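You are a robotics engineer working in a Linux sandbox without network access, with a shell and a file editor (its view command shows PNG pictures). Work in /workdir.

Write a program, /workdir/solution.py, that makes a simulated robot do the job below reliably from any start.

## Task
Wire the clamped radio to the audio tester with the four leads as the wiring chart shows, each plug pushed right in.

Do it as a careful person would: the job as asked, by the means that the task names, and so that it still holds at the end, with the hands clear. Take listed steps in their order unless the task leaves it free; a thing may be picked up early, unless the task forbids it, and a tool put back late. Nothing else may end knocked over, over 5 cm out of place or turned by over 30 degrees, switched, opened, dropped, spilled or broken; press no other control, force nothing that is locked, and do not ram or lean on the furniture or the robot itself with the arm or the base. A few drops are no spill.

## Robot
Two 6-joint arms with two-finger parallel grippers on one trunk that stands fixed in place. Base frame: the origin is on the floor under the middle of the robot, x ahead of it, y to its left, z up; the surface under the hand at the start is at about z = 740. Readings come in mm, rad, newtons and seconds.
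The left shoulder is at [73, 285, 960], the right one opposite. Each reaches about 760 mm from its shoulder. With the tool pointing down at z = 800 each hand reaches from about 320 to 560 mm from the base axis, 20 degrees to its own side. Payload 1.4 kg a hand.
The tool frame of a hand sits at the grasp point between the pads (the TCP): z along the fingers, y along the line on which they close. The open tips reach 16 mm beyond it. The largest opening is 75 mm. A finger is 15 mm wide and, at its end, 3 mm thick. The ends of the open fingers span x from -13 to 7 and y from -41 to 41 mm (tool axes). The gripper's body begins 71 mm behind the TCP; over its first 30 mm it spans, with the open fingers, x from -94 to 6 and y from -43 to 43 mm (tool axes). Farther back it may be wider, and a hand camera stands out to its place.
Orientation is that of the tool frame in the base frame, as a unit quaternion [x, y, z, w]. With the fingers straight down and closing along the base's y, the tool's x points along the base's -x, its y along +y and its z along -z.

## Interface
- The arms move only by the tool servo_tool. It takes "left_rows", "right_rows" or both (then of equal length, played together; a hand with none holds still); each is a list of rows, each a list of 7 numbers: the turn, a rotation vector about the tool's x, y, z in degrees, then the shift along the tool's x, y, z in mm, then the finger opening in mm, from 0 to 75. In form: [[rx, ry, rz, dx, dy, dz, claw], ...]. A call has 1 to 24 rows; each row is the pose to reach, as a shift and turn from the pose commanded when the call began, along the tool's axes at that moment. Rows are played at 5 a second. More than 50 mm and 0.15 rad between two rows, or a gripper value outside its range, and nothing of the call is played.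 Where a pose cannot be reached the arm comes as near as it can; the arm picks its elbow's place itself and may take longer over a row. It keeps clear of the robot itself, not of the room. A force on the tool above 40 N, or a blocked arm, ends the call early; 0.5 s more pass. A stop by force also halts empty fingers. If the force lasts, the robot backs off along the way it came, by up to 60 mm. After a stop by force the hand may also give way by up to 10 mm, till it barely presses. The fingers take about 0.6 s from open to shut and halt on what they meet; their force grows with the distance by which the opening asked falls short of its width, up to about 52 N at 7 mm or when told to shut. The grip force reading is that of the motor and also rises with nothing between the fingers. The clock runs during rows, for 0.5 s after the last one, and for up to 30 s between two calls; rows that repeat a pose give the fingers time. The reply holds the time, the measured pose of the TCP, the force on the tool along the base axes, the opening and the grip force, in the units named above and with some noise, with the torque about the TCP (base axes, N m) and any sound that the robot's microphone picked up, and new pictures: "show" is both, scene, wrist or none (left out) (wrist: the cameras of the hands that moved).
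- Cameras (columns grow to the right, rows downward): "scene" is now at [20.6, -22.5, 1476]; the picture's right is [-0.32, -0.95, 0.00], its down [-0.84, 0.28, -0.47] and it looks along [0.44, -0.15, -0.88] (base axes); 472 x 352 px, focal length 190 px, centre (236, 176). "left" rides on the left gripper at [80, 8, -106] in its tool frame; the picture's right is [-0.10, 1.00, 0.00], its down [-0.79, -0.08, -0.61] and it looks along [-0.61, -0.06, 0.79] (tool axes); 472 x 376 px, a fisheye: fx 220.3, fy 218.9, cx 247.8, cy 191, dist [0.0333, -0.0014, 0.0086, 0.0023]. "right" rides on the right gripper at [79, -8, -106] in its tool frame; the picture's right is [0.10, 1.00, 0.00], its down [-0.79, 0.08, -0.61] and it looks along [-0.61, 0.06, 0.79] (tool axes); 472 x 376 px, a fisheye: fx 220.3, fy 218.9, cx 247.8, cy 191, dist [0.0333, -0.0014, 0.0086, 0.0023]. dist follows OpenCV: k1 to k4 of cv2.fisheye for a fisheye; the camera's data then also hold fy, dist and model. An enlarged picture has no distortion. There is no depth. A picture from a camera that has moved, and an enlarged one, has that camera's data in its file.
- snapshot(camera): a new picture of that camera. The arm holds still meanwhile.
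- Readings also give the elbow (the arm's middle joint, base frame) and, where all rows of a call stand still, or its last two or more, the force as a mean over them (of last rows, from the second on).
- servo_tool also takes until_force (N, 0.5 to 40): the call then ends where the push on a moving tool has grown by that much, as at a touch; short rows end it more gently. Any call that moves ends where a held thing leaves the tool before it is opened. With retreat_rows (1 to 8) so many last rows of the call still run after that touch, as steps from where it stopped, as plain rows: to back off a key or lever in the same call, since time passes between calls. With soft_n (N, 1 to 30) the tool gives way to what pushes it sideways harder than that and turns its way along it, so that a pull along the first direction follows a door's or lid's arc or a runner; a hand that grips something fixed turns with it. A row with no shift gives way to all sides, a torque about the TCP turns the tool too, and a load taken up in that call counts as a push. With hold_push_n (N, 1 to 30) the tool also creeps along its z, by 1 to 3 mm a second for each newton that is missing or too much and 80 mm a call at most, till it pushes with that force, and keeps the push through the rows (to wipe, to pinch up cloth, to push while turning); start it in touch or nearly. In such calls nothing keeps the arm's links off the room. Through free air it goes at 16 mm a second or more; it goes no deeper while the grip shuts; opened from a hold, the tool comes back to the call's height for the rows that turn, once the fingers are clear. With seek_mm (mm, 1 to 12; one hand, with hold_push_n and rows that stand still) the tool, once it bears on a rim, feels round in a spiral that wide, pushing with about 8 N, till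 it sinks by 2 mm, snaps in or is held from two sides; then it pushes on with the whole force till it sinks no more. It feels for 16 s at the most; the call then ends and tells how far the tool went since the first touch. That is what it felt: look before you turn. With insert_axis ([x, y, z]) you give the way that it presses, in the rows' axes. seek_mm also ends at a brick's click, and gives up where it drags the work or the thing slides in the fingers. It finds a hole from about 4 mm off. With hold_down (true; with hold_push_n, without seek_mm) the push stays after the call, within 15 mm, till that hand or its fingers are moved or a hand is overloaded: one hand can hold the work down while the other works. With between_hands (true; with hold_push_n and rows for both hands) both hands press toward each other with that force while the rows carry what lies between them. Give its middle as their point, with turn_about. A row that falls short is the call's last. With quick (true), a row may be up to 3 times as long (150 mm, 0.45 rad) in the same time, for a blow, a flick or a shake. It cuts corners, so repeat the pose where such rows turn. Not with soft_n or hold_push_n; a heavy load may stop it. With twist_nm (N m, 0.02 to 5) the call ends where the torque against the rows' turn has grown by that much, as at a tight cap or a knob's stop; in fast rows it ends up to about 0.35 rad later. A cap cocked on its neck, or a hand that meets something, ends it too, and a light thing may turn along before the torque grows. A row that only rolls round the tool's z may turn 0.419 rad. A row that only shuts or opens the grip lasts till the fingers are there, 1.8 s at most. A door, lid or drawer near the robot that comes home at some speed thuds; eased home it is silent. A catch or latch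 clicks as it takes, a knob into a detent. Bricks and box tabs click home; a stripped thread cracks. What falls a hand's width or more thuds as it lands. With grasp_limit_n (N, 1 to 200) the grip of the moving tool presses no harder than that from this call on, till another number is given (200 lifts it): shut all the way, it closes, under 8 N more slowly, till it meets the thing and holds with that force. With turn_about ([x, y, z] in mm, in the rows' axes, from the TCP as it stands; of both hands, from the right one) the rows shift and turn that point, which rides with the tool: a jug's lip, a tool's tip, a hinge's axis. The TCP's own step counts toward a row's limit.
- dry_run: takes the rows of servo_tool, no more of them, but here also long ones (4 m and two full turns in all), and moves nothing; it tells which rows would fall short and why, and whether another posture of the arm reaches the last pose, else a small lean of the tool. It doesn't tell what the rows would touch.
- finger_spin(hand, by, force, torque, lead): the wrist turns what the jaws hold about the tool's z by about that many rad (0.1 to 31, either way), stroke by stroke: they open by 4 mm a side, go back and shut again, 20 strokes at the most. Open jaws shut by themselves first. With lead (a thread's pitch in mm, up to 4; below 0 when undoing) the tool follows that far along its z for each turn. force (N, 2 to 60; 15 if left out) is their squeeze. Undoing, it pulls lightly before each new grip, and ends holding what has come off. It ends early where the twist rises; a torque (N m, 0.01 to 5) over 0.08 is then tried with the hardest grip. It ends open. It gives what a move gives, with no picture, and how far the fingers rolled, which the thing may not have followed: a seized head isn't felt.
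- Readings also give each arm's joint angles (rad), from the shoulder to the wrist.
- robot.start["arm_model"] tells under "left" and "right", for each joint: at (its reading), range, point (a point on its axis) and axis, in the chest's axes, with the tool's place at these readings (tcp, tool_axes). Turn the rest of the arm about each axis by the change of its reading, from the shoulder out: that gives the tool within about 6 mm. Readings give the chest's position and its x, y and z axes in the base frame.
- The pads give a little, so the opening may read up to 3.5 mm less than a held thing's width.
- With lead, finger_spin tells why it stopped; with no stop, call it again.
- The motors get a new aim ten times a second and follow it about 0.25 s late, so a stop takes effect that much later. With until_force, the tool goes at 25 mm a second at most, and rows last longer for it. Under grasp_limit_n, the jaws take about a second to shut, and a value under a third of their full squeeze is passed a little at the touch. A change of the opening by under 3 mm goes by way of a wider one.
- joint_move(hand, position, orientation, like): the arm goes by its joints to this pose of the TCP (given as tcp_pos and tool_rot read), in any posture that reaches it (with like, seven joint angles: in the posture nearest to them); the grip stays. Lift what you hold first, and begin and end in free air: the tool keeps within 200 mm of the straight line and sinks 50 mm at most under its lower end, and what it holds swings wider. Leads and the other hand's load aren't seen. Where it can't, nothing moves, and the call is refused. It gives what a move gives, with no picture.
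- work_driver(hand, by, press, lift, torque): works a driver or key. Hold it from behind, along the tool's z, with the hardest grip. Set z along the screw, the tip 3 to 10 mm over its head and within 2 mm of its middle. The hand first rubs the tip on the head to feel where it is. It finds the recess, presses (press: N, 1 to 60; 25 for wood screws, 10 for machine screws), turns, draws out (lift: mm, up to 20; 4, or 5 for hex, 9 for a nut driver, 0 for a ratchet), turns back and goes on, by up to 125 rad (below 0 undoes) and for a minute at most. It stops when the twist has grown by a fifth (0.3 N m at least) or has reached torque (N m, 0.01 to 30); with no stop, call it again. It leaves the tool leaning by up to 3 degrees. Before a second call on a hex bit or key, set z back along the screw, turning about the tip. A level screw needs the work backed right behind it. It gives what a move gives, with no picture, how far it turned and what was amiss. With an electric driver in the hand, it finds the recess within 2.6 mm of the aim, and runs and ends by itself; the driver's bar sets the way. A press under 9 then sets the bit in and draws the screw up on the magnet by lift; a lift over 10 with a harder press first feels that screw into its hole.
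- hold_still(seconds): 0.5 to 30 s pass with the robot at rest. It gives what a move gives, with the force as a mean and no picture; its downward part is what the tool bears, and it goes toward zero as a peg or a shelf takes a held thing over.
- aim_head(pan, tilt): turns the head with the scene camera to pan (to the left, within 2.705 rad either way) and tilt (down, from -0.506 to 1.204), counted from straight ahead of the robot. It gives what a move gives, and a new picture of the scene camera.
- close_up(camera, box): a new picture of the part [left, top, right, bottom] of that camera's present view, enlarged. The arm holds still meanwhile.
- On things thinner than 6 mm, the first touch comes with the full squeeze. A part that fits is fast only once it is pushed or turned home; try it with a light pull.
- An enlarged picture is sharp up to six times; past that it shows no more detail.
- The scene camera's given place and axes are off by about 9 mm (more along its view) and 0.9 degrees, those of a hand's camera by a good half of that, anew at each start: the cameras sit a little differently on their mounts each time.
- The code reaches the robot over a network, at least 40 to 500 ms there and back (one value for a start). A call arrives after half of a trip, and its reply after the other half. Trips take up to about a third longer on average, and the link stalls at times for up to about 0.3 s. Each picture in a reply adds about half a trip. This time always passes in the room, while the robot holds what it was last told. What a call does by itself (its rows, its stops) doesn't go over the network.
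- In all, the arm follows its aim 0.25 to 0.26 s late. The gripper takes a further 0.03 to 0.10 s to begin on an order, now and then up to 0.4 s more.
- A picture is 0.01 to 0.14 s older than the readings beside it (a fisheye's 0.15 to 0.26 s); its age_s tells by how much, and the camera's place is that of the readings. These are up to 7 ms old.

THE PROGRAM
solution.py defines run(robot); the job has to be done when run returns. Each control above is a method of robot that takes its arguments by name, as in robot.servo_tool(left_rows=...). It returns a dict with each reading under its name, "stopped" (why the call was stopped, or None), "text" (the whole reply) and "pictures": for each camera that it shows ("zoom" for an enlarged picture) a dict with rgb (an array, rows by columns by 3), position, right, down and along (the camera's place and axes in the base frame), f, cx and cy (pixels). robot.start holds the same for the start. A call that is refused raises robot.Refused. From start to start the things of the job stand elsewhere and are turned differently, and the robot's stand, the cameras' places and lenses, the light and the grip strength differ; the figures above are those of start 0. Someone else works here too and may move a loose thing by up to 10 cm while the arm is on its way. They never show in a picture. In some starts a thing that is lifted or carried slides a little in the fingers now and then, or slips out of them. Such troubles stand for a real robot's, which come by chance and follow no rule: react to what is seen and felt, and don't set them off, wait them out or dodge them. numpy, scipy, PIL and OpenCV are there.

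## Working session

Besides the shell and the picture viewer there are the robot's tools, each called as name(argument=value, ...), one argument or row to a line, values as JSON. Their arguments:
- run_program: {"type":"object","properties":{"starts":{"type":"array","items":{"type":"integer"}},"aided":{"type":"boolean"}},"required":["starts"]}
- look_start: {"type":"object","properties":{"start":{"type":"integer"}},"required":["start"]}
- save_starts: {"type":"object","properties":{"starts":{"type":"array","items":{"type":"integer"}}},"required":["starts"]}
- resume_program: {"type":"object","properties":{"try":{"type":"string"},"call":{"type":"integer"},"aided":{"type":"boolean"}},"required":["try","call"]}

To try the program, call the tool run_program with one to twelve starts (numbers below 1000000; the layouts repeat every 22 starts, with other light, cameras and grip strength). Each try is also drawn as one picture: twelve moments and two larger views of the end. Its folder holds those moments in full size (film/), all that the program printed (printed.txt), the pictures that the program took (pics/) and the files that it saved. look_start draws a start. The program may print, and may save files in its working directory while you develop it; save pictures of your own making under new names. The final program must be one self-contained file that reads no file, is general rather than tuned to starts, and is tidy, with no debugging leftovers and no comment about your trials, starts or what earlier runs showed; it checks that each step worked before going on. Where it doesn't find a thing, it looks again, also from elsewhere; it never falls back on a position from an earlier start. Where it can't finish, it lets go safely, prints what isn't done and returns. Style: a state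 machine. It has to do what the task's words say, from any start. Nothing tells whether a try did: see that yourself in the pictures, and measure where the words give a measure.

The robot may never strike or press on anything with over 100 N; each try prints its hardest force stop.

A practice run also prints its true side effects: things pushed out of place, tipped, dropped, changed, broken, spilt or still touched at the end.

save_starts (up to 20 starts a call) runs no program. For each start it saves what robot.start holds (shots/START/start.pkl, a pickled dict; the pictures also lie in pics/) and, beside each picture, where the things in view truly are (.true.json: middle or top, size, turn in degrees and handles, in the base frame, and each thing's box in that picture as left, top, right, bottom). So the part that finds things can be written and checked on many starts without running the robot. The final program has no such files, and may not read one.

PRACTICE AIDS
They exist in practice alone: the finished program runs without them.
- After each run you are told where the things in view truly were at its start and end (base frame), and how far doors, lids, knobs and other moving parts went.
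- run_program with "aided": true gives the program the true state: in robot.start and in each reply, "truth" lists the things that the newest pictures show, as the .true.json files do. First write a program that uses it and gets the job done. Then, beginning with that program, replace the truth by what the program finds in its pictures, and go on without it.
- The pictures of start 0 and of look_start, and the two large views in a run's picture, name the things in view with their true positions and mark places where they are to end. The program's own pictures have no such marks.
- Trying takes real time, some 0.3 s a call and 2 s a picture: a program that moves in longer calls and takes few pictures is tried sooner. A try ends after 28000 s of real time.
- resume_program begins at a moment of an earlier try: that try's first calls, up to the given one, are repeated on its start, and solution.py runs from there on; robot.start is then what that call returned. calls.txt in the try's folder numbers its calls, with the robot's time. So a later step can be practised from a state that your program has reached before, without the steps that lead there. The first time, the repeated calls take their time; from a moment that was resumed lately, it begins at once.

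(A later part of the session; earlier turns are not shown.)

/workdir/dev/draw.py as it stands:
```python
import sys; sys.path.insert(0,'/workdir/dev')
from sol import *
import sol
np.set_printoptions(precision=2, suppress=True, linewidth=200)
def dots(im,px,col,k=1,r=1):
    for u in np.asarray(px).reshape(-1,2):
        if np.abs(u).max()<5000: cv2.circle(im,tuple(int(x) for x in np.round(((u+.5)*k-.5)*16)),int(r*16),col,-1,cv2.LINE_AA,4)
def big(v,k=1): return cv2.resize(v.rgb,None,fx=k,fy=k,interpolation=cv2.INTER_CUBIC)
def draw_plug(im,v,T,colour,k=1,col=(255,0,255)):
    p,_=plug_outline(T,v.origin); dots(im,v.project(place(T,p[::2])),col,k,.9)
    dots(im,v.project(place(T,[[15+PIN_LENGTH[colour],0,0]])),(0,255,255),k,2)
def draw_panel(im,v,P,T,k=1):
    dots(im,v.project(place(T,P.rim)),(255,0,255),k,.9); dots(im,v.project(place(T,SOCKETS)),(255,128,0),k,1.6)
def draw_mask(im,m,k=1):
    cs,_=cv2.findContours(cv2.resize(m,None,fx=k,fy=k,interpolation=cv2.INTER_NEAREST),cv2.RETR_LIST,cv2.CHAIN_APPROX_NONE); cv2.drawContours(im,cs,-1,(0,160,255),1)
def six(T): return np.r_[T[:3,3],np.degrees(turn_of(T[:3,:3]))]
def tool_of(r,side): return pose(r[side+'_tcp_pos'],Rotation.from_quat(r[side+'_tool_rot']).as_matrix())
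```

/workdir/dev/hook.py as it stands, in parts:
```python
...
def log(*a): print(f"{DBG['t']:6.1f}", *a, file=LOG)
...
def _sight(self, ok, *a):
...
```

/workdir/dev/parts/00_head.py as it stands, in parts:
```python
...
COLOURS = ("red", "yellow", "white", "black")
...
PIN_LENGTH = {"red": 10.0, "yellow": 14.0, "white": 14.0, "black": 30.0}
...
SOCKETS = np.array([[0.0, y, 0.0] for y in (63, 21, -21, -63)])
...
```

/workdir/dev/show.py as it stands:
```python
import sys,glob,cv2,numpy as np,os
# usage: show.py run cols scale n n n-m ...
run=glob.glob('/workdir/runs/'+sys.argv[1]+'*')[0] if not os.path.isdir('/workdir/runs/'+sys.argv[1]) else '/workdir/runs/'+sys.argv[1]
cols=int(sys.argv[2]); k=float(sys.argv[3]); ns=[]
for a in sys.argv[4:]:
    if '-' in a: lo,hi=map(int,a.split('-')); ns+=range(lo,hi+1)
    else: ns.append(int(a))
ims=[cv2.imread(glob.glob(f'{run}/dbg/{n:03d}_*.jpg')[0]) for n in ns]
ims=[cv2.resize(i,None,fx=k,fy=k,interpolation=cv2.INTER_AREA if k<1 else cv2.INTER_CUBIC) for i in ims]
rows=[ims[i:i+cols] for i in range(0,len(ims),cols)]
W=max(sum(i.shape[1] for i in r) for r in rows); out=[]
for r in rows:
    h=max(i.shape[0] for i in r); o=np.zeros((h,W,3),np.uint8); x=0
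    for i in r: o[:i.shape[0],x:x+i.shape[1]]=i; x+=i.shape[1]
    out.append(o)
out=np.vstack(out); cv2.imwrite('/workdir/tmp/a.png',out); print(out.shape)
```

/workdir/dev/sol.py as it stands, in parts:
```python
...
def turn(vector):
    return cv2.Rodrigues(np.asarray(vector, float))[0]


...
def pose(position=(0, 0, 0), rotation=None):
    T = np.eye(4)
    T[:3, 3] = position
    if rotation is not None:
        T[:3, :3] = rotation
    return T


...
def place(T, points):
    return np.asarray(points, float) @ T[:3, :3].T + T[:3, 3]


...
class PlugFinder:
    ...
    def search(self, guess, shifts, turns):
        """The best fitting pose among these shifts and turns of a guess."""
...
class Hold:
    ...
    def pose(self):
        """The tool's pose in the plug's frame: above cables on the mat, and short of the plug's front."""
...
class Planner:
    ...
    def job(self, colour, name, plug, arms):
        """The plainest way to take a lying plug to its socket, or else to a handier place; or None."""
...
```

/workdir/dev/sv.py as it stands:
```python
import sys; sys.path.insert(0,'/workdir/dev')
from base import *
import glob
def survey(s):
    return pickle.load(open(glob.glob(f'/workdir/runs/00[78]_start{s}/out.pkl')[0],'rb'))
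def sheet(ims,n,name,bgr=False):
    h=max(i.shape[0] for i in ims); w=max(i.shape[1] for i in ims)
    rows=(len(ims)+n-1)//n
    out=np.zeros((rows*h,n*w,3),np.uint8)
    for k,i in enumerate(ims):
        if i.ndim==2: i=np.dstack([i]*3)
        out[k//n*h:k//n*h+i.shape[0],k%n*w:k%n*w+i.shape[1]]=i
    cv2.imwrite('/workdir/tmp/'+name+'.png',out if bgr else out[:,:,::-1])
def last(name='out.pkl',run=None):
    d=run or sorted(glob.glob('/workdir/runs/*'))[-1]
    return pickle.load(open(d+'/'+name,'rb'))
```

run_program(
  starts=[47,56,45,36],
  aided=true,
)

```text
start 47: the program ran to its end; ended at 866 s after 588 calls; force stops 1, the hardest at 40 N; side effects: none; picture: runs/019_start47/film.png
truly, at the start (base frame, mm): black lead middle [527.0, 297.0, 740.0]; black plug middle [695.0, 237.0, 747.0], turned -119.0 degrees; black plug middle [666.0, 185.0, 747.0], turned -119.0 degrees; red lead middle [414.0, -85.0, 743.0]; red plug middle [397.0, 166.0, 747.0], turned 2.0 degrees; red plug middle [419.0, -335.0, 747.0], turned 176.0 degrees; yellow lead middle [412.0, -199.0, 744.0]; yellow plug middle [432.0, 15.0, 747.0], turned 2.0 degrees; yellow plug middle [395.0, -415.0, 747.0], turned 175.0 degrees; white lead middle [376.0, -115.0, 743.0]; white plug middle [379.0, 57.0, 747.0], turned -1.0 degrees; white plug middle [373.0, -287.0, 747.0], turned 179.0 degrees; top tool cabinet drawer middle [557.0, 750.0, 872.0], slid to 0.0 (shut 0.0, open 375.0)
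truly, at the end (base frame, mm): black lead middle [375.0, -41.0, 752.0]; black plug middle [551.0, 174.0, 747.0], turned -78.0 degrees; black plug middle [447.0, -273.0, 786.0], turned -90.0 degrees; red lead middle [340.0, -52.0, 757.0]; red plug middle [436.0, 103.0, 785.0], turned -91.0 degrees; red plug middle [437.0, -189.0, 786.0], turned -90.0 degrees; yellow lead middle [346.0, -124.0, 760.0]; yellow plug middle [439.0, -23.0, 786.0], turned -90.0 degrees; yellow plug middle [439.0, -231.0, 786.0], turned -90.0 degrees; white lead middle [355.0, -65.0, 763.0]; white plug middle [439.0, 19.0, 786.0], turned -90.0 degrees; white plug middle [438.0, -147.0, 785.0], turned -90.0 degrees
truly, parts that move: top tool cabinet drawer slides from 0 (shut) to 375 (open) mm: 0 at the start, 0 to 0 on the way, 0 at the end
GRASP: stopped in row 1 (right hand): the force on the tool passed its limit at 40 N (the readings are from after the stop); the commanded pose is now the measured one
RELAY: stopped in row 12 (left hand): the arm was blocked; the commanded pose is now the measured one
GRASP: the fingers do not get down to the plug
GRASP: the fingers do not get down to the plug
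GRASP: the fingers do not get down to the plug
GRASP: the fingers do not get down to the plug
GRASP: the fingers do not get down to the plug
GRASP: the fingers do not get down to the plug
GRASP: the fingers do not get down to the plug
Not done: the black lead is not in the radio.

start 56: the program ran to its end; ended at 948 s after 768 calls; force stops 2, the hardest at 46 N; side effects: none; picture: runs/019_start56/film.png
truly, at the start (base frame, mm): black lead middle [402.0, 15.0, 742.0]; black plug middle [546.0, 121.0, 747.0], turned -63.0 degrees; black plug middle [572.0, 67.0, 747.0], turned -63.0 degrees; red lead middle [369.0, -277.0, 743.0]; red plug middle [308.0, -30.0, 747.0], turned 14.0 degrees; red plug middle [430.0, -524.0, 747.0], turned -166.0 degrees; yellow lead middle [483.0, -291.0, 744.0]; yellow plug middle [472.0, -75.0, 747.0], turned 1.0 degrees; yellow plug middle [482.0, -507.0, 747.0], turned 180.0 degrees; white lead middle [475.0, -372.0, 743.0]; white plug middle [434.0, -205.0, 747.0], turned 13.0 degrees; white plug middle [518.0, -538.0, 747.0], turned -163.0 degrees; top tool cabinet drawer middle [607.0, 600.0, 872.0], slid to 0.0 (shut 0.0, open 375.0); second tool cabinet drawer middle [607.0, 600.0, 779.0], slid to 0.0 (shut 0.0, open 375.0)
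truly, at the end (base frame, mm): black lead middle [347.0, -256.0, 758.0]; black plug middle [496.0, -89.0, 786.0], turned -89.0 degrees; black plug middle [496.0, -423.0, 786.0], turned -90.0 degrees; red lead middle [375.0, -184.0, 758.0]; red plug middle [487.0, -47.0, 785.0], turned -90.0 degrees; red plug middle [486.0, -339.0, 785.0], turned -90.0 degrees; yellow lead middle [400.0, -256.0, 763.0]; yellow plug middle [489.0, -173.0, 786.0], turned -90.0 degrees; yellow plug middle [489.0, -381.0, 786.0], turned -90.0 degrees; white lead middle [404.0, -210.0, 768.0]; white plug middle [489.0, -131.0, 786.0], turned -90.0 degrees; white plug middle [489.0, -297.0, 786.0], turned -90.0 degrees
truly, parts that move: top tool cabinet drawer slides from 0 (shut) to 375 (open) mm: 0 at the start, 0 to 0 on the way, 0 at the end; second tool cabinet drawer slides from 0 (shut) to 375 (open) mm: 0 at the start, 0 to 0 on the way, 0 at the end
CARRY: the plug is not seen in the fingers
BACK_OFF: the plug is not seen in the fingers
LINE_UP: stopped in row 2 (right hand): the force on the tool passed its limit at 40 N (the readings are from after the stop); the commanded pose is now the measured one
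RECOVER: stopped in row 1 (right hand): the force on the tool passed its limit at 46 N (the readings are from after the stop); the commanded pose is now the measured one
BACK_OFF: the plug is not seen in the fingers
BACK_OFF: the plug is not seen in the fingers
BACK_OFF: the plug is not seen in the fingers
BACK_OFF: the plug is not seen in the fingers
BACK_OFF: the plug is not seen in the fingers
BACK_OFF: the plug is not seen in the fingers

start 45: the program ran to its end; ended at 1022 s after 807 calls; force stops 0; side effects: none; picture: runs/019_start45/film.png
truly, at the start (base frame, mm): black lead middle [288.0, 316.0, 736.0]; black plug middle [457.0, 263.0, 747.0], turned -117.0 degrees; black plug middle [430.0, 210.0, 747.0], turned -117.0 degrees; red lead middle [314.0, -145.0, 743.0]; red plug middle [280.0, 108.0, 747.0], turned 8.0 degrees; red plug middle [348.0, -397.0, 747.0], turned -172.0 degrees; yellow lead middle [342.0, -91.0, 743.0]; yellow plug middle [327.0, 125.0, 747.0], turned 2.0 degrees; yellow plug middle [349.0, -307.0, 747.0], turned 176.0 degrees; white lead middle [405.0, -38.0, 743.0]; white plug middle [402.0, 134.0, 747.0], turned 1.0 degrees; white plug middle [407.0, -210.0, 747.0], turned -179.0 degrees
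truly, at the end (base frame, mm): black lead middle [248.0, -335.0, 666.0]; black plug middle [191.0, -342.0, 397.0], turned 16.0 degrees; black plug middle [447.0, -273.0, 786.0], turned -90.0 degrees; red lead middle [327.0, -49.0, 759.0]; red plug middle [437.0, 103.0, 786.0], turned -91.0 degrees; red plug middle [437.0, -189.0, 785.0], turned -90.0 degrees; yellow lead middle [334.0, -123.0, 760.0]; yellow plug middle [438.0, -23.0, 785.0], turned -90.0 degrees; yellow plug middle [439.0, -231.0, 786.0], turned -90.0 degrees; white lead middle [355.0, -59.0, 767.0]; white plug middle [438.0, 19.0, 786.0], turned -90.0 degrees; white plug middle [439.0, -147.0, 786.0], turned -91.0 degrees
BACK_OFF: the plug does not go in
BACK_OFF: the plug does not go in
TUG: no cable is between the fingers
TUG: no cable is between the fingers
TUG: no cable is between the fingers
TUG: no cable is between the fingers
TUG: no cable is between the fingers
TUG: no cable is between the fingers
TUG: stopped in row 2 (right hand): the held thing left the tool; the commanded pose is now the measured one
TUG: stopped in row 2 (right hand): the held thing left the tool; the commanded pose is now the measured one
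Not done: the black lead is not in the radio.

start 36: the program ran to its end; ended at 368 s after 241 calls; force stops 0; side effects: none; picture: runs/019_start36/film.png
truly, at the start (base frame, mm): black lead middle [537.0, 188.0, 742.0]; black plug middle [681.0, 160.0, 747.0], turned -83.0 degrees; red lead middle [290.0, -167.0, 743.0]; red plug middle [271.0, 86.0, 747.0], turned 4.0 degrees; red plug middle [308.0, -419.0, 747.0], turned -175.0 degrees; yellow lead middle [319.0, -56.0, 743.0]; yellow plug middle [364.0, 155.0, 747.0], turned -13.0 degrees; yellow plug middle [268.0, -265.0, 747.0], turned 169.0 degrees; white lead middle [416.0, -22.0, 743.0]; white plug middle [414.0, 150.0, 747.0], turned 1.0 degrees; white plug middle [418.0, -194.0, 747.0], turned -179.0 degrees; wiring chart middle [703.0, -184.0, 913.0], turned -96.0 degrees
truly, at the end (base frame, mm): black lead middle [537.0, 188.0, 742.0]; black plug middle [681.0, 160.0, 747.0], turned -83.0 degrees; black plug middle [688.0, 100.0, 747.0], turned -83.0 degrees; red lead middle [337.0, -58.0, 760.0]; red plug middle [436.0, 103.0, 786.0], turned -89.0 degrees; red plug middle [436.0, -189.0, 785.0], turned -90.0 degrees; yellow lead middle [336.0, -114.0, 761.0]; yellow plug middle [437.0, -23.0, 786.0], turned -90.0 degrees; yellow plug middle [439.0, -231.0, 786.0], turned -90.0 degrees; white lead middle [355.0, -60.0, 766.0]; white plug middle [439.0, 19.0, 786.0], turned -90.0 degrees; white plug middle [439.0, -147.0, 786.0], turned -90.0 degrees
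No way was found to the plugs that are left.
Not done: the black lead is not in the radio.
Not done: the black lead is not in the tester.
```

```bash
cd /workdir; bash dev/brief.sh 019 | cut -c1-230
```

```text
== 019_start36
22.4 [5] white right -> radio lean 20 roll -21 at [408.6 148.8] 90 |bbbbb shut 17.2 12.2 h.....E.P*. OK
82.2 [19] white right -> tester lean 35 roll 14 at [ 414.6 -196.2] -48 |bbb h...E.P*. OK
127.7 [29] yellow right -> radio lean 35 roll 0 at [359.1 153.3] 78 |b replanned (array([35.,  0.]), False) bbbb h....E.P*. OK
183.1 [42] yellow left -> tester RELAY lean 40 roll 0 spot [ 362.1 -217.7] -34 at [ 264.6 -268.2] -114 |bbb laid
225.6 [47] yellow right -> tester lean 35 roll 0 at [ 360.6 -217.2] -30 |bbb h...E.P*. OK
269.7 [57] red right -> tester lean 35 roll 0 at [ 309.6 -407.7] -84 |bbb h...E.P*. OK
314.4 [67] red right -> radio lean 30 roll 7 at [267.6  90.3] 66 |b replanned (array([25.,  0.]), False) bbb h....E.P*. OK
366.3 [79] None |
366.3 END seated 6 rounds 8 calls 241 pics 101 real 687 cpu 52
== 019_start45
18.0 [4] white right -> tester lean 20 roll 0 at [ 404.  -202.6] -90 |bbb h...E.P. [stop].< h...E.< h..E.P.< h..E.P. [stop].< h....E.< h...E.P.< h...E.< h..E.< h..E.P. [stop]? [stop].< !!back_off the plug does not go in
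144.6 [59] white left -> radio lean 35 roll 0 at [386.  115.4] 60 |bbb h.....E.P*. OK
188.2 [72] white right -> tester lean 20 roll -7 at [ 351.5 -157.6] -18 |bbb h....E.P.< h..E.< h...E.P. [stop].< h...E.P. [stop].< h..?.?....E.< h.......E.< h....E.P. [stop]? [stop]?< h...E.< h..E.P. [stop]? [stop]?< !!back_off th
331.8 [142] white right -> tester lean 20 roll 0 at [ 353.  -162.1] -24 |bbbb h....E.P*. OK
369.1 [154] yellow right -> tester lean 30 roll 0 at [ 344.  -298.6] -96 |bbb h...E.P*. OK
405.2 [164] yellow right -> radio lean 35 roll 0 at [324.5 128.9] 90 |bbbbb h...E.P*. OK
447.5 [176] red right -> tester lean 35 roll 0 at [ 345.5 -394.6] -78 |bbbb h...E.P*. OK
485.2 [187] red right -> radio lean 35 roll 0 at [275.  154.4] 102 |bbbb h...E.P*. OK
528.0 [198] black left -> tester RELAY lean 35 roll 0 spot [359.  169.9] 34 at [420.5 218.9] -24 |bbbbb laid
558.3 [204] black right -> tester lean 30 roll 0 at [363.5 170.9] 12 |bbbb h...E.P. [stop].* [stop]. OK
607.0 [217] tug black right [ 304.9 -247.9] by [ 12.2 -68.9] | shut 2.1 0.4 !!tug no cable is between the fingers
625.4 [219] tug black right [ 301.1 -247.1] by [ 12.2 -68.9] | shut 2.9 0.1
646.6 [221] tug black right [ 307.7 -274.2] by [ 55.  -95.3] | shut 2.4 0.6
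669.0 [223] tug black right [ 311.7 -307.2] by [ 84.3 -70.7] | shut 2.1 4.4 !!tug no cable is between the fingers
688.4 [225] tug black right [ 313.  -307.4] by [ 84.3 -70.7] | shut 2.2 0.4 !!tug no cable is between the fingers
711.6 [227] tug black right [ 313.4 -307.4] by [ 84.3 -70.7] | shut 2.1 3.7 !!tug no cable is between the fingers
730.6 [229] tug black right [ 309.  -306.4] by [ 84.3 -70.7] | shut 2.2 0.8 !!tug no cable is between the fingers
753.6 [231] tug black right [ 307.9 -305.8] by [ 84.3 -70.7] | shut 2.1 4.3 !!tug no cable is between the fingers
771.9 [233] tug black right [ 313.  -307.2] by [ 84.3 -70.7] | shut 2.4 0.4
798.0 [235] tug black right [ 316.4 -317.8] by [ 53.6 -45. ] | shut 2.7 3.1
819.1 [237] tug black right [ 311.9 -322.6] by [103.4 -37.6] | [stop] !!tug stopped in row 2 (right hand): the held thing left 
837.4 [239] tug black right [ 309.1 -321.8] by [103.4 -37.6] | shut 2.7 7.6
858.1 [241] tug black right [ 307.9 -329.1] by [103.4 -37.6] | [stop] !!tug stopped in row 2 (right hand): the held thing left 
876.0 [243] tug black right [ 307.8 -328.7] by [103.4 -37.6] | shut 2.9 5.0
896.6 [245] tug black right [ 306.4 -332. ] by [103.4 -37.6] | shut 2.9 6.7
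917.5 [247] tug black right [ 308.7 -332.8] by [103.4 -37.6] | shut 2.9 8.2
938.6 [249] tug black right [ 304.5 -331.2] by [103.4 -37.6] | shut 2.9 7.7
959.6 [251] tug black right [ 309.7 -333.3] by [103.4 -37.6] | shut 2.9 7.8
980.3 [253] tug black right [ 309.1 -331.5] by [103.4 -37.6] | shut 3.0 8.1
1001.1 [255] tug black right [ 308.3 -331.5] by [103.4 -37.6] | shut 3.0 6.6
1021.8 END seated 7 rounds 41 calls 807 pics 322 real 2301 cpu 187
== 019_start47
19.4 [4] tug yellow right [ 392.5 -318. ] by [ 53.6 -45. ] | shut 2.4 0.0
44.7 [6] red right -> tester lean 30 roll 21 at [ 410. -331.] -96 |bbb shut 17.3 10.0 h...E.P*. OK
88.7 [16] red right -> radio lean 30 roll -14 at [395. 173.] 90 |bb [stop] !!grasp stopped in row 1 (right hand): the force on the t
113.2 [19] tug yellow right [ 392.3 -320.3] by [-141.   -51.3] | shut 3.1 11.3
139.1 [21] yellow right -> radio lean 45 roll 0 at [410.  -56.5] 60 |bbbbb h...E.P*. OK
185.7 [33] red right -> radio lean 25 roll -21 at [393.5 173. ] 96 |bbb shut 17.0 11.7 h.......E.< h....E.P*. OK
249.4 [53] white right -> radio lean 35 roll 0 at [374.   63.5] 90 |bbb h...E.P*. OK
294.1 [63] yellow right -> tester lean 35 roll 0 at [ 294.5 -376. ] -90 |bbb h...E.P*. OK
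336.7 [73] white left -> tester lean 35 roll 0 at [ 294.5 -242.5] -96 |b replanned (array([40.,  0.]), False) bb h...E.P.*. OK
391.4 [85] black left -> tester RELAY lean 40 roll -7 spot [ 287.  -251.5] -74 at [656. 197.] -24 |bbB laid [stop] !!relay stopped in row 12 (left hand): the arm was blocke
426.6 [89] tug black left [482.2 230.6] by [-150.    0.] | shut 3.1 5.8
452.8 [91] black left -> tester RELAY lean 35 roll -21 spot [ 287.  -251.5] -74 at [503. 176.] -6 |b replanned None 
466.9 [93] black left -> tester RELAY lean 35 roll -21 spot [ 287.  -251.5] -74 at [503. 176.] -6 |b replanned None 
481.0 [95] tug black left [378.2 203.9] by [-53.6  45. ] | shut 3.1 8.9
505.4 [97] black right -> tester lean 45 roll 21 at [435.5 183.5] -24 |bbbbbbBB !!grasp the fingers do not get down to the plug
535.9 [106] black right -> tester lean 45 roll 21 at [420.5 176. ] -30 |bbBbBbbb !!grasp the fingers do not get down to the plug
565.7 [115] tug black left [354.9 213.2] by [-70.   0.] | shut 3.1 6.2
591.0 [117] black right -> tester lean 25 roll 14 at [356.  171.5] -42 |bbbbbb [note] h...E.P.* [stop]. OK
644.2 [131] black left -> radio lean 20 roll -21 at [534.5 197. ] 24 |bBBBBBBb !!grasp the fingers do not get down to the plug
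670.2 [140] black left -> radio lean 20 roll -21 at [534.5 195.5] 24 |b replanned (array([ 10., -14.]), True) bbbbbbb !!grasp the fingers do not get down to the plug
699.4 [149] None |
699.4 [150] black left -> radio lean 20 roll -21 at [537.5 188. ] 18 |b replanned (array([ 10., -21.]), True) bbbbbbb !!grasp the fingers do not get down to the plug
732.3 [159] black left -> radio lean 20 roll -21 at [542.  186.5] 18 |b replanned (array([ 10., -21.]), True) bbbbbbb !!grasp the fingers do not get down to the plug
759.6 [168] None |
759.6 [169] black left -> radio lean 20 roll -21 at [540.5 185. ] 18 |b replanned (array([ 10., -21.]), True) bbbbbbb !!grasp the fingers do not get down to the plug
793.1 [178] black left -> radio lean 25 roll -21 at [542.  180.5] 12 |b replanned None 
808.1 [180] None |
808.1 [181] black left -> radio lean 25 roll -21 at [540.5 180.5] 12 |b replanned None 
829.3 [183] black left -> radio lean 25 roll -21 at [540.5 180.5] 12 |b replanned None 
844.9 [185] None |
844.9 [186] black left -> radio lean 25 roll -21 at [542.  180.5] 12 |b replanned None 
865.9 END seated 7 rounds 41 calls 588 pics 255 real 1582 cpu 178
== 019_start56
20.1 [5] yellow right -> radio lean 25 roll -21 at [472.5 -80.8] 90 |bbbbb shut 17.4 13.2 h...E.P*. OK
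68.3 [17] yellow right -> tester lean 35 roll 14 at [ 480.  -506.8] -66 |bbbb h...E.P*. OK
108.9 [28] white right -> radio lean 20 roll -14 at [ 436.5 -211.3] 102 |bbbbb shut 16.8 13.3 h...E.P*. OK
156.4 [40] white right -> tester lean 45 roll 0 at [ 427.5 -376.3] -54 |bbbb H !!carry the plug is not seen in the fingers
189.0 [46] white right -> tester lean 35 roll 0 at [ 424.5 -301.3] -18 |bbbb h...E.P*. OK
227.7 [57] red right -> tester lean 35 roll 0 at [ 432.  -521.8] -72 |bbbb h...E.P*. OK
266.0 [68] red right -> radio lean 30 roll 14 at [304.5 -19.3] 48 |bbbb shut 16.9 11.1 h...E.P*. OK
307.0 [79] black right -> tester lean 35 roll -7 at [564.   57.2] 24 |B
327.2 [81] tug black left [417.  -19.1] by [-114.9   96.4] | shut 3.1 8.8
363.7 [85] black right -> tester lean 35 roll 0 at [469.5  69.2] -18 |bbB h...E.< h..E.P.< h...E.< H !!back_off the plug is not seen in the fingers
427.9 [105] black right -> tester lean 35 roll 0 at [ 412.5 -434.8] -24 |bbb h....E.P.< h...E.P.< h..E.P.< h. [stop] !!line_up stopped in row 2 (right hand): the force on the [stop] !!recover stopped in row 1 (right hand): the for
491.6 [129] black right -> tester lean 35 roll 0 at [ 394.5 -472.3] -78 |bbbbB h...E.P.* [stop]. OK
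535.6 [142] black right -> radio lean 30 roll -7 at [481.5  73.7] 60 |bbbbb h...E.< h..E.P.< H !!back_off the plug is not seen in the fingers
595.3 [159] black right -> radio lean 35 roll 0 at [415.5 -88.3] 0 |bbbB h...E.P.< h...E.< H !!back_off the plug is not seen in the fingers
650.5 [176] black right -> radio lean 35 roll 0 at [414.  -89.8] 6 |bbbB h...E.P.< h....E.P.< h..E.P.< h..E.P.< h...E.< H !!back_off the plug is not seen in the fingers
738.6 [210] black right -> radio lean 35 roll 0 at [412.5 -97.3] 6 |bbbbB h...E.P.< h...E.< H !!back_off the plug is not seen in the fingers
794.5 [228] black right -> radio lean 35 roll 0 at [414.  -80.8] 12 |bbbB h...E.P.< h..E.< H !!back_off the plug is not seen in the fingers
847.2 [244] black right -> radio lean 35 roll 0 at [415.5 -83.8] 12 |bbbbb h...E.P.< h..E.P.< H !!back_off the plug is not seen in the fingers
905.8 [262] black right -> radio lean 35 roll 0 at [414.  -89.8] 0 |bBB h....E.P*. OK r1.0 b1.0 r1.0 w1.0 y1.0 w1.0 y1.0 b1.0
946.7 END seated 8 rounds 30 calls 768 pics 324 real 2323 cpu 134
```

```bash
cd /workdir && grep -E "\[(8[5-9]|9[0-9]|10[0-4]|15[9]|16[0-9]|17[0-5]|26[2-9]|27[0-9])\]" runs/019_start56/log.txt | cut -c8-175; python3 dev/show.py 019_start56 4 0.9 89 92 93 94 97 98 104 175
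```

```text
[85] JOB black right -> tester cost 21.5 lean 35 roll 0 at [469.5  69.2] -18 true 476 73 748 yaw -18 tilt 90
  [86] bench  q 0.86 0.94 at [467.8  67.8 744. ] -16 rel [ -4.9  -3.9 -65.4  -3.2   0.3   1.7]  true 476 73 748 yaw -18 tilt 90
  [87] bench  q 0.82 0.61 at [468.7  72.6 747.6] -16 rel [ -1.5   3.9 -17.5  -1.7  -0.2   0.3]  true 476 73 748 yaw -18 tilt 90
  [88] bench NONE q 0.37 0.51 at [468.7  75.9 744.8] -7 rel [-2.1  4.9 -2.8 -0.6  0.5  9.6]  true 476 72 748 yaw -18 tilt 90
  [89] hand  q 0.59 0.53 at [ 420.4 -423.   788.5] 0 rel [-2.8 -0.2  0.5 -0.4  9.5  0.1] [0.52, 0.56, 9.71] true 431 -426 799 yaw -1 tilt 94
  [90] miss [-36.   -2.5   8.4] tilt [ 2.4  9.8 -0.5] q 23 23 26 26 true 431 -426 799 yaw -1 tilt 94
  [91] miss [-14.5   0.9   1.3] tilt [-0.4 -1.3  0.4] q 25 25 27 28 true 453 -423 788 yaw 1 tilt 103
  [92] miss [-4.8  1.4 -0.4] tilt [ 0.3 -1.1  0.3] q 25 25 35 35 true 462 -422 787 yaw 0 tilt 102
  [93] miss [ 0.8  1.5 -4. ] tilt [ 0.7  0.6 -0.4] q 24 24 52 53 true 468 -422 785 yaw 0 tilt 100
  [94] hand  q 0.68 0.52 at [ 439.2 -420.5  765.2] -0 rel [-4.6 -0.3 -4.3 -0.5  9.5 -0.1] [0.54, 0.6, 3.31] true 451 -420 783 yaw 0 tilt 100
  [95] miss [-17.6   2.6 -11.6] tilt [ 0.8  1.3 -0.5] q 22 22 41 41 true 451 -420 783 yaw 0 tilt 100
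  [96] miss [-6.8 -0.7 -1.2] tilt [ 0.2  0.  -0.1] q 23 23 51 51 true 461 -424 793 yaw 0 tilt 101
  [97] miss [-0.2  0.3 -2.4] tilt [ 0.4  0.6 -0.3] q 27 27 52 53 true 468 -423 792 yaw 0 tilt 100
  [98] miss [ 10.1   0.5 -13.8] tilt [ 0.9  3.6 -0.9] q 25 25 52 52 true 478 -423 782 yaw -1 tilt 97
  [99] hand  q 0.78 0.67 at [ 446.7 -423.3  769.2] -2 rel [-2.9 -0.4 -3.  -1.  22.9 -0.5] [0.55, 0.72, 13.33] true 457 -424 784 yaw -1 tilt 98
  [100] miss [-11.3  -1.7 -18.9] tilt [-0.2 15.8 -1.2] q 23 23 45 45 true 457 -424 784 yaw -1 tilt 98
  [101] miss [-4.5  0.  12.6] tilt [-1.  -0.9  0.9] q 29 29 50 50 true 460 -424 806 yaw 2 tilt 115
  [102] miss [-6.3  0.4  2.4] tilt [ 0.3 -0.3  0.2] q 26 26 54 54 true 458 -423 796 yaw 1 tilt 114
  [103] miss [15.3 -2.5 14. ] tilt [-0.9 -2.6  0.5] q 28 28 51 52 true 479 -426 806 yaw 1 tilt 116
  [104] hand NONE q 0.59 0.24 at [ 440.1 -423.1  785.1] -0 rel [-1.3 -0.6  0.4 -1.2 29.4 -0.6] [0.38, 0.42, 6.55] true 445 -423 802 yaw 1 tilt 116
[159] JOB black right -> radio cost 26.9 lean 35 roll 0 at [415.5 -88.3] 0 true 421 -83 748 yaw 0 tilt 88
  [160] bench  q 0.88 0.90 at [415.8 -92.7 742. ] 1 rel [ -2.9  -7.3 -72.1  -4.2   2.9   1.2]  true 421 -83 748 yaw 0 tilt 88
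  [161] bench  q 0.76 0.55 at [415.9 -88.7 741.9] 1 rel [ -1.9   4.9 -20.1  -2.5   2.7   0.9]  true 421 -83 748 yaw 0 tilt 88
  [162] bench  q 0.79 0.52 at [414.1 -87.  742.8] 2 rel [ -1.4   3.6 -17.1  -2.1   2.6   0.6]  true 421 -83 748 yaw 0 tilt 88
  [163] bench NONE q 0.64 0.49 at [413.4 -84.4 743.6] 10 rel [-1.5  1.4  0.2 -1.7  3.1  8.4]  true 421 -83 748 yaw 0 tilt 88
  [164] hand  q 0.90 0.73 at [422.2 -93.4 787.7] -1 rel [-1.6 -0.3 -1.7  0.  21.5 -0.6] [0.56, 0.82, 18.86] true 429 -88 796 yaw -1 tilt 91
  [165] miss [-39.    0.7  -6.7] tilt [ 3.8 19.2 -1.1] q 26 26 49 52 true 429 -88 796 yaw -1 tilt 91
  [166] miss [-10.9   0.    8.1] tilt [ 0.5 -1.1  0.8] q 33 33 58 59 true 454 -89 800 yaw 2 tilt 111
  [167] miss [-7.4  0.7  1.7] tilt [ 0.  -0.9  0.4] q 32 32 56 56 true 457 -89 793 yaw 1 tilt 110
  [168] miss [ 5.1 -0.1  1.7] tilt [-0.2 -0.6 -0.2] q 33 33 64 64 true 469 -89 793 yaw 1 tilt 110
  [169] miss [  7.1  -0.8 -19.9] tilt [-2.1  4.   2.2] q 26 26 59 59 true 474 -91 776 yaw 3 tilt 109
  [170] hand  q 0.78 0.54 at [445.6 -96.9 757.5] 1 rel [-1.2 -0.4 -3.1 -0.3 21.5 -0.9] [0.69, 0.66, 0.45] true 451 -93 771 yaw 3 tilt 108
  [171] miss [-12.8  -3.2 -26.6] tilt [-2.4  4.7  1.7] q 22 23 43 45 true 451 -93 771 yaw 3 tilt 108
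  [172] miss [-6.   3.   2.1] tilt [0.1 0.1 0.3] q 31 31 57 58 true 457 -87 795 yaw 1 tilt 113
  [173] miss [-6.3  0.7  1.7] tilt [0.  0.1 0.2] q 32 32 63 63 true 457 -88 795 yaw 1 tilt 113
  [174] miss [14.5 -0.3 13.5] tilt [ 1.1 -2.2 -0.9] q 36 36 62 63 true 477 -89 806 yaw 0 tilt 116
  [175] hand NONE q 0.46 0.06 at [440.2 -93.4 792. ] -2 rel [ 0.7 -0.3  1.3 -0.4 24.6 -0.8] [0.27, 0.26, 3.12] true 444 -90 801 yaw 0 tilt 115
[262] JOB black right -> radio cost 32.4 lean 35 roll 0 at [414.  -89.8] 0 true 421 -85 747 yaw 2 tilt 90
  [263] bench  q 0.62 0.88 at [412.1 -94.6 742.4] 3 rel [ -4.7  -5.4 -70.3  -2.9  -4.8   2.6]  true 421 -85 747 yaw 2 tilt 90
  [264] bench NONE q 0.52 0.53 at [412.3 -91.2 739.8] 6 rel [ -0.1   5.4 -22.2  -1.9  -5.    2.7]  true 421 -85 747 yaw 2 tilt 90
  [265] bench NONE q 0.57 0.53 at [413.8 -87.9 740.2] 17 rel [ 1.9  7.  -2.9 -4.9 -4.4 13.7]  true 421 -85 747 yaw 3 tilt 90
  [266] hand  q 0.94 0.49 at [426.4 -93.9 791.7] -0 rel [ 1.9  0.   2.1 -0.2  1.4  0.9] [0.48, 0.72, 6.37] true 434 -89 794 yaw -1 tilt 85
  [267] miss [-32.1  -0.4   6.1] tilt [ 3.2  6.2 -0.9] q 22 22 47 49 true 434 -89 794 yaw -1 tilt 85
  [268] miss [-12.8  -0.4   1.8] tilt [ 0.6 -0.2  0.1] q 25 25 53 53 true 454 -90 786 yaw 0 tilt 91
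  [269] miss [-8.5  1.1 -2. ] tilt [-0.2  0.1  0.5] q 24 24 43 43 true 458 -89 783 yaw 0 tilt 91
  [270] miss [-6.2 -1.2 -1. ] tilt [-0.1  0.1 -0. ] q 25 25 55 56 true 461 -91 784 yaw -1 tilt 91
  [271] miss [7.  0.8 0.5] tilt [ 0.3 -0.2  0. ] q 28 28 51 54 true 474 -89 785 yaw 0 tilt 92
  [272] miss [29.5  0.9 -0.2] tilt [0.4 0.6 0.3] q 31 31 50 51 true 496 -89 786 yaw 0 tilt 91
(850, 1700, 3)
```

View /workdir/tmp/a.png

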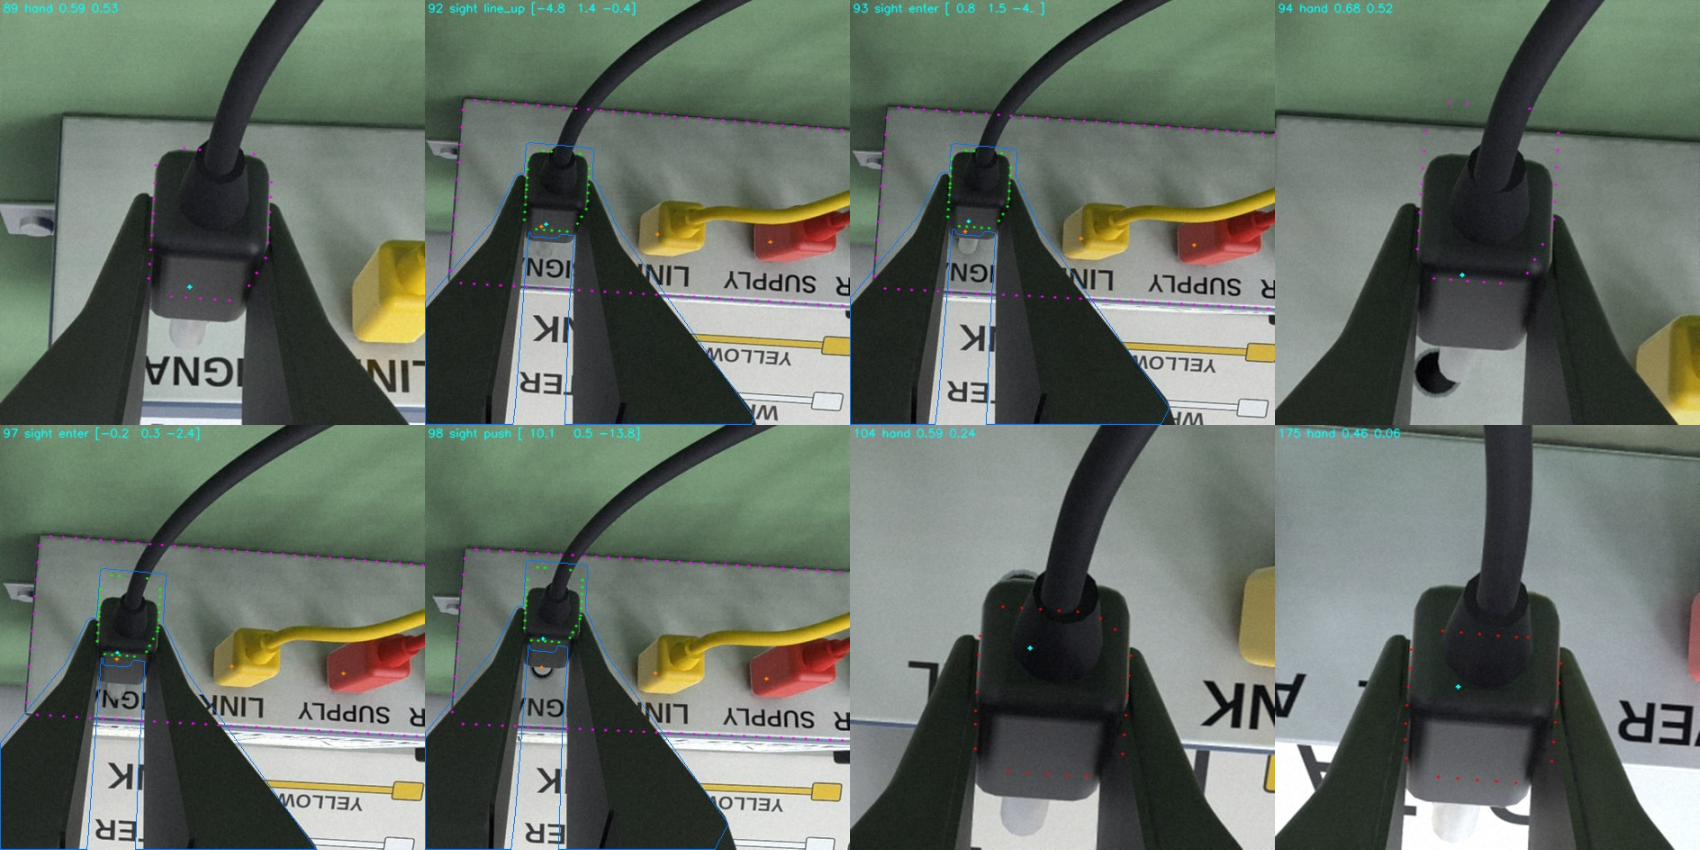

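```bash
cd /workdir && cat > dev/gt.py <<'E'
import sys; sys.path.insert(0,'/workdir/dev')
from t_track import *
import re
def truth_pose(line,colour):
    m=re.search(r'true (\S+) (\S+) (\S+) yaw (\S+) tilt (\S+)',line)
    if not m: return None
    x,y,z,yaw,tilt=map(float,m.groups())
    T=pose([x+.5,y+(.5 if y>0 else -.5)*0,z],turn([0,0,np.radians(yaw)])@turn([0,-np.radians(tilt-90),0])); T[0,3]=x
    return T@pose([-(PIN_LENGTH[colour]-12)/2,0,0])
def hand_set(pats):
    out=[]
    for run in sorted(sum((glob.glob('/workdir/runs/'+p+'*') for p in pats),[])):
        L=open(run+'/log.txt').read().split('\n'); lay=pickle.load(open(sorted(glob.glob(run+'/dbg/*layout.pkl'))[0],'rb')); socks=lay['sockets']
        cen={'radio':[],'tester':[]}; job=None; last=None
        for l in L:
            m=re.search(r'JOB (\w+) (\w+) -> (\w+)',l)
            if m: job=m.groups()
            if ' miss ' in l: last=l
            if l.endswith('RELEASE') and truth_pose(last,job[0]) is not None: cen[job[2]].append(truth_pose(last,job[0])[:3,3]+[15,0,0]-SOCKETS[socks[job[2]][job[0]]])
        P={k:pose([*np.median(v,0)[:2],785.7]) for k,v in cen.items() if v}
        first=None
        for i,l in enumerate(L):
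            m=re.search(r'JOB (\w+) (\w+) -> (\w+)',l)
            if m: job=m.groups(); first=None
            m=re.search(r'\[(\d+)\] hand',l)
            if not m: continue
            n=int(m.group(1)); d=pickle.load(open(f'{run}/dbg/{n:03d}_hand.pkl','rb'))
            g=inv(d['tool'])@d['guess']; isfirst=first is None
            if isfirst: first=g; prev=None
            GT=None; f=f'{run}/dbg/{n+1:03d}_sight.pkl'
            if os.path.exists(f) and job[2] in P and truth_pose(l,job[0]) is not None:
                s=pickle.load(open(f,'rb'))
                if s['T'] is not None: GT=s['T']@inv(P[job[2]])@truth_pose(l,job[0]); prev=inv(d['tool'])@GT
            out.append(dict(run=run.split('/')[-1],n=n,d=d,colour=job[0],side=job[1],first=isfirst,guess=d['tool']@first,GT=GT,job=job))
    return out
def err(T,GT,colour):
    tip=[15+PIN_LENGTH[colour],0,0]; D=inv(GT)@T
    return np.r_[place(D,tip)-tip,np.degrees(np.arcsin(D[2,0]))]
if __name__=='__main__':
    S=hand_set(sys.argv[1:]); pickle.dump(S,open('/workdir/tmp/hands.pkl','wb'))
    for c in COLOURS:
        for name,key in(('guess',lambda s:s['guess']),('fit',lambda s:s['d']['T'])):
            E=np.array([err(key(s),s['GT'],c) for s in S if s['colour']==c and s['GT'] is not None and s['first'] and key(s) is not None])
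            print(c,name,len(E),'median',np.median(E,0).round(1),'mad',(1.48*np.median(np.abs(E-np.median(E,0)),0)).round(1),'max',np.abs(E).max(0).round(1))
E
python3 dev/gt.py 017 018 019; cat dev/t_hand.py | head -30
```

```text
red guess 16 median [-0.2 -0.2  1.1 -2. ] mad [1.5 0.6 1.7 1.8] max [3.3 1.5 3.  5.7]
red fit 16 median [ 1.1 -0.   0.  -2. ] mad [1.1 0.6 0.4 1.7] max [4.1 1.  2.7 5.6]
yellow guess 15 median [-1.4  0.4  0.4 -2.4] mad [1.5 0.6 1.  1.1] max [3.4 1.6 5.2 4.5]
yellow fit 15 median [ 0.3  0.6  0.6 -2.4] mad [1.1 0.6 0.8 1. ] max [2.5 1.2 1.7 4.5]
white guess 19 median [ 0.5 -0.1 -0.  -2.3] mad [0.9 1.1 1.  0.8] max [5.3 1.4 4.6 7.5]
white fit 19 median [ 1.   0.2 -0.2 -2.3] mad [1.  1.1 1.8 0.9] max [ 6.6  2.5 16.8 24.2]
black guess 17 median [ 1.4 -0.  -0.6 -1.3] mad [1.2 0.7 1.8 1.9] max [4.8 1.7 3.9 5.1]
black fit 17 median [-1.   0.2 -6.7 -2.6] mad [1.8 1.3 9.2 3.4] max [ 3.2  1.8 19.8 22.6]
import sys; sys.path.insert(0,'/workdir/dev')
from t_track import *
from sv import sheet
def crop(v,T,colour,k=2,S=230,extra=()):
    im=big(v,k)
    for X,col in extra: draw_plug(im,v,X,colour,k,col)
    if T is not None: draw_plug(im,v,T,colour,k)
    c=(v.project((T if T is not None else extra[0][0])[:3,3])*k).astype(int); P=np.pad(im,((S*2,S*2),(S*2,S*2),(0,0)))
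    return P[c[1]+2*S-S:c[1]+2*S+S,c[0]+2*S-S*3//4:c[0]+2*S+S*3//4].copy()
if __name__=='__main__':
    ims=[]; want=sys.argv[2:]
    for run in sorted(glob.glob('/workdir/runs/'+sys.argv[1]+'*')):
      for f in sorted(glob.glob(f'{run}/dbg/*_hand.pkl')):
        n=int(os.path.basename(f)[:3]); tag=run.split('start')[1]+':'+str(n)
        if want and str(n) not in want and tag not in want: continue
        d=pickle.load(open(f,'rb')); v=mkview(d['view']); F=PlugFinder(v,d['colour']); T=F.in_hand(d['guess'])
        print(tag,d["colour"],np.round(F.both,2),None if T is None else six(inv(d['guess'])@T),'was',None if d['T'] is None else six(inv(d['guess'])@d['T'])[[0,2,4]])
        im=crop(v,T,d['colour'],1.6,190,[(d['guess'],(0,255,0))] if T is None else []); cv2.putText(im,tag,(3,15),0,.5,(0,255,255),1); ims.append(im)
    sheet(ims[:20],5,'a')
```

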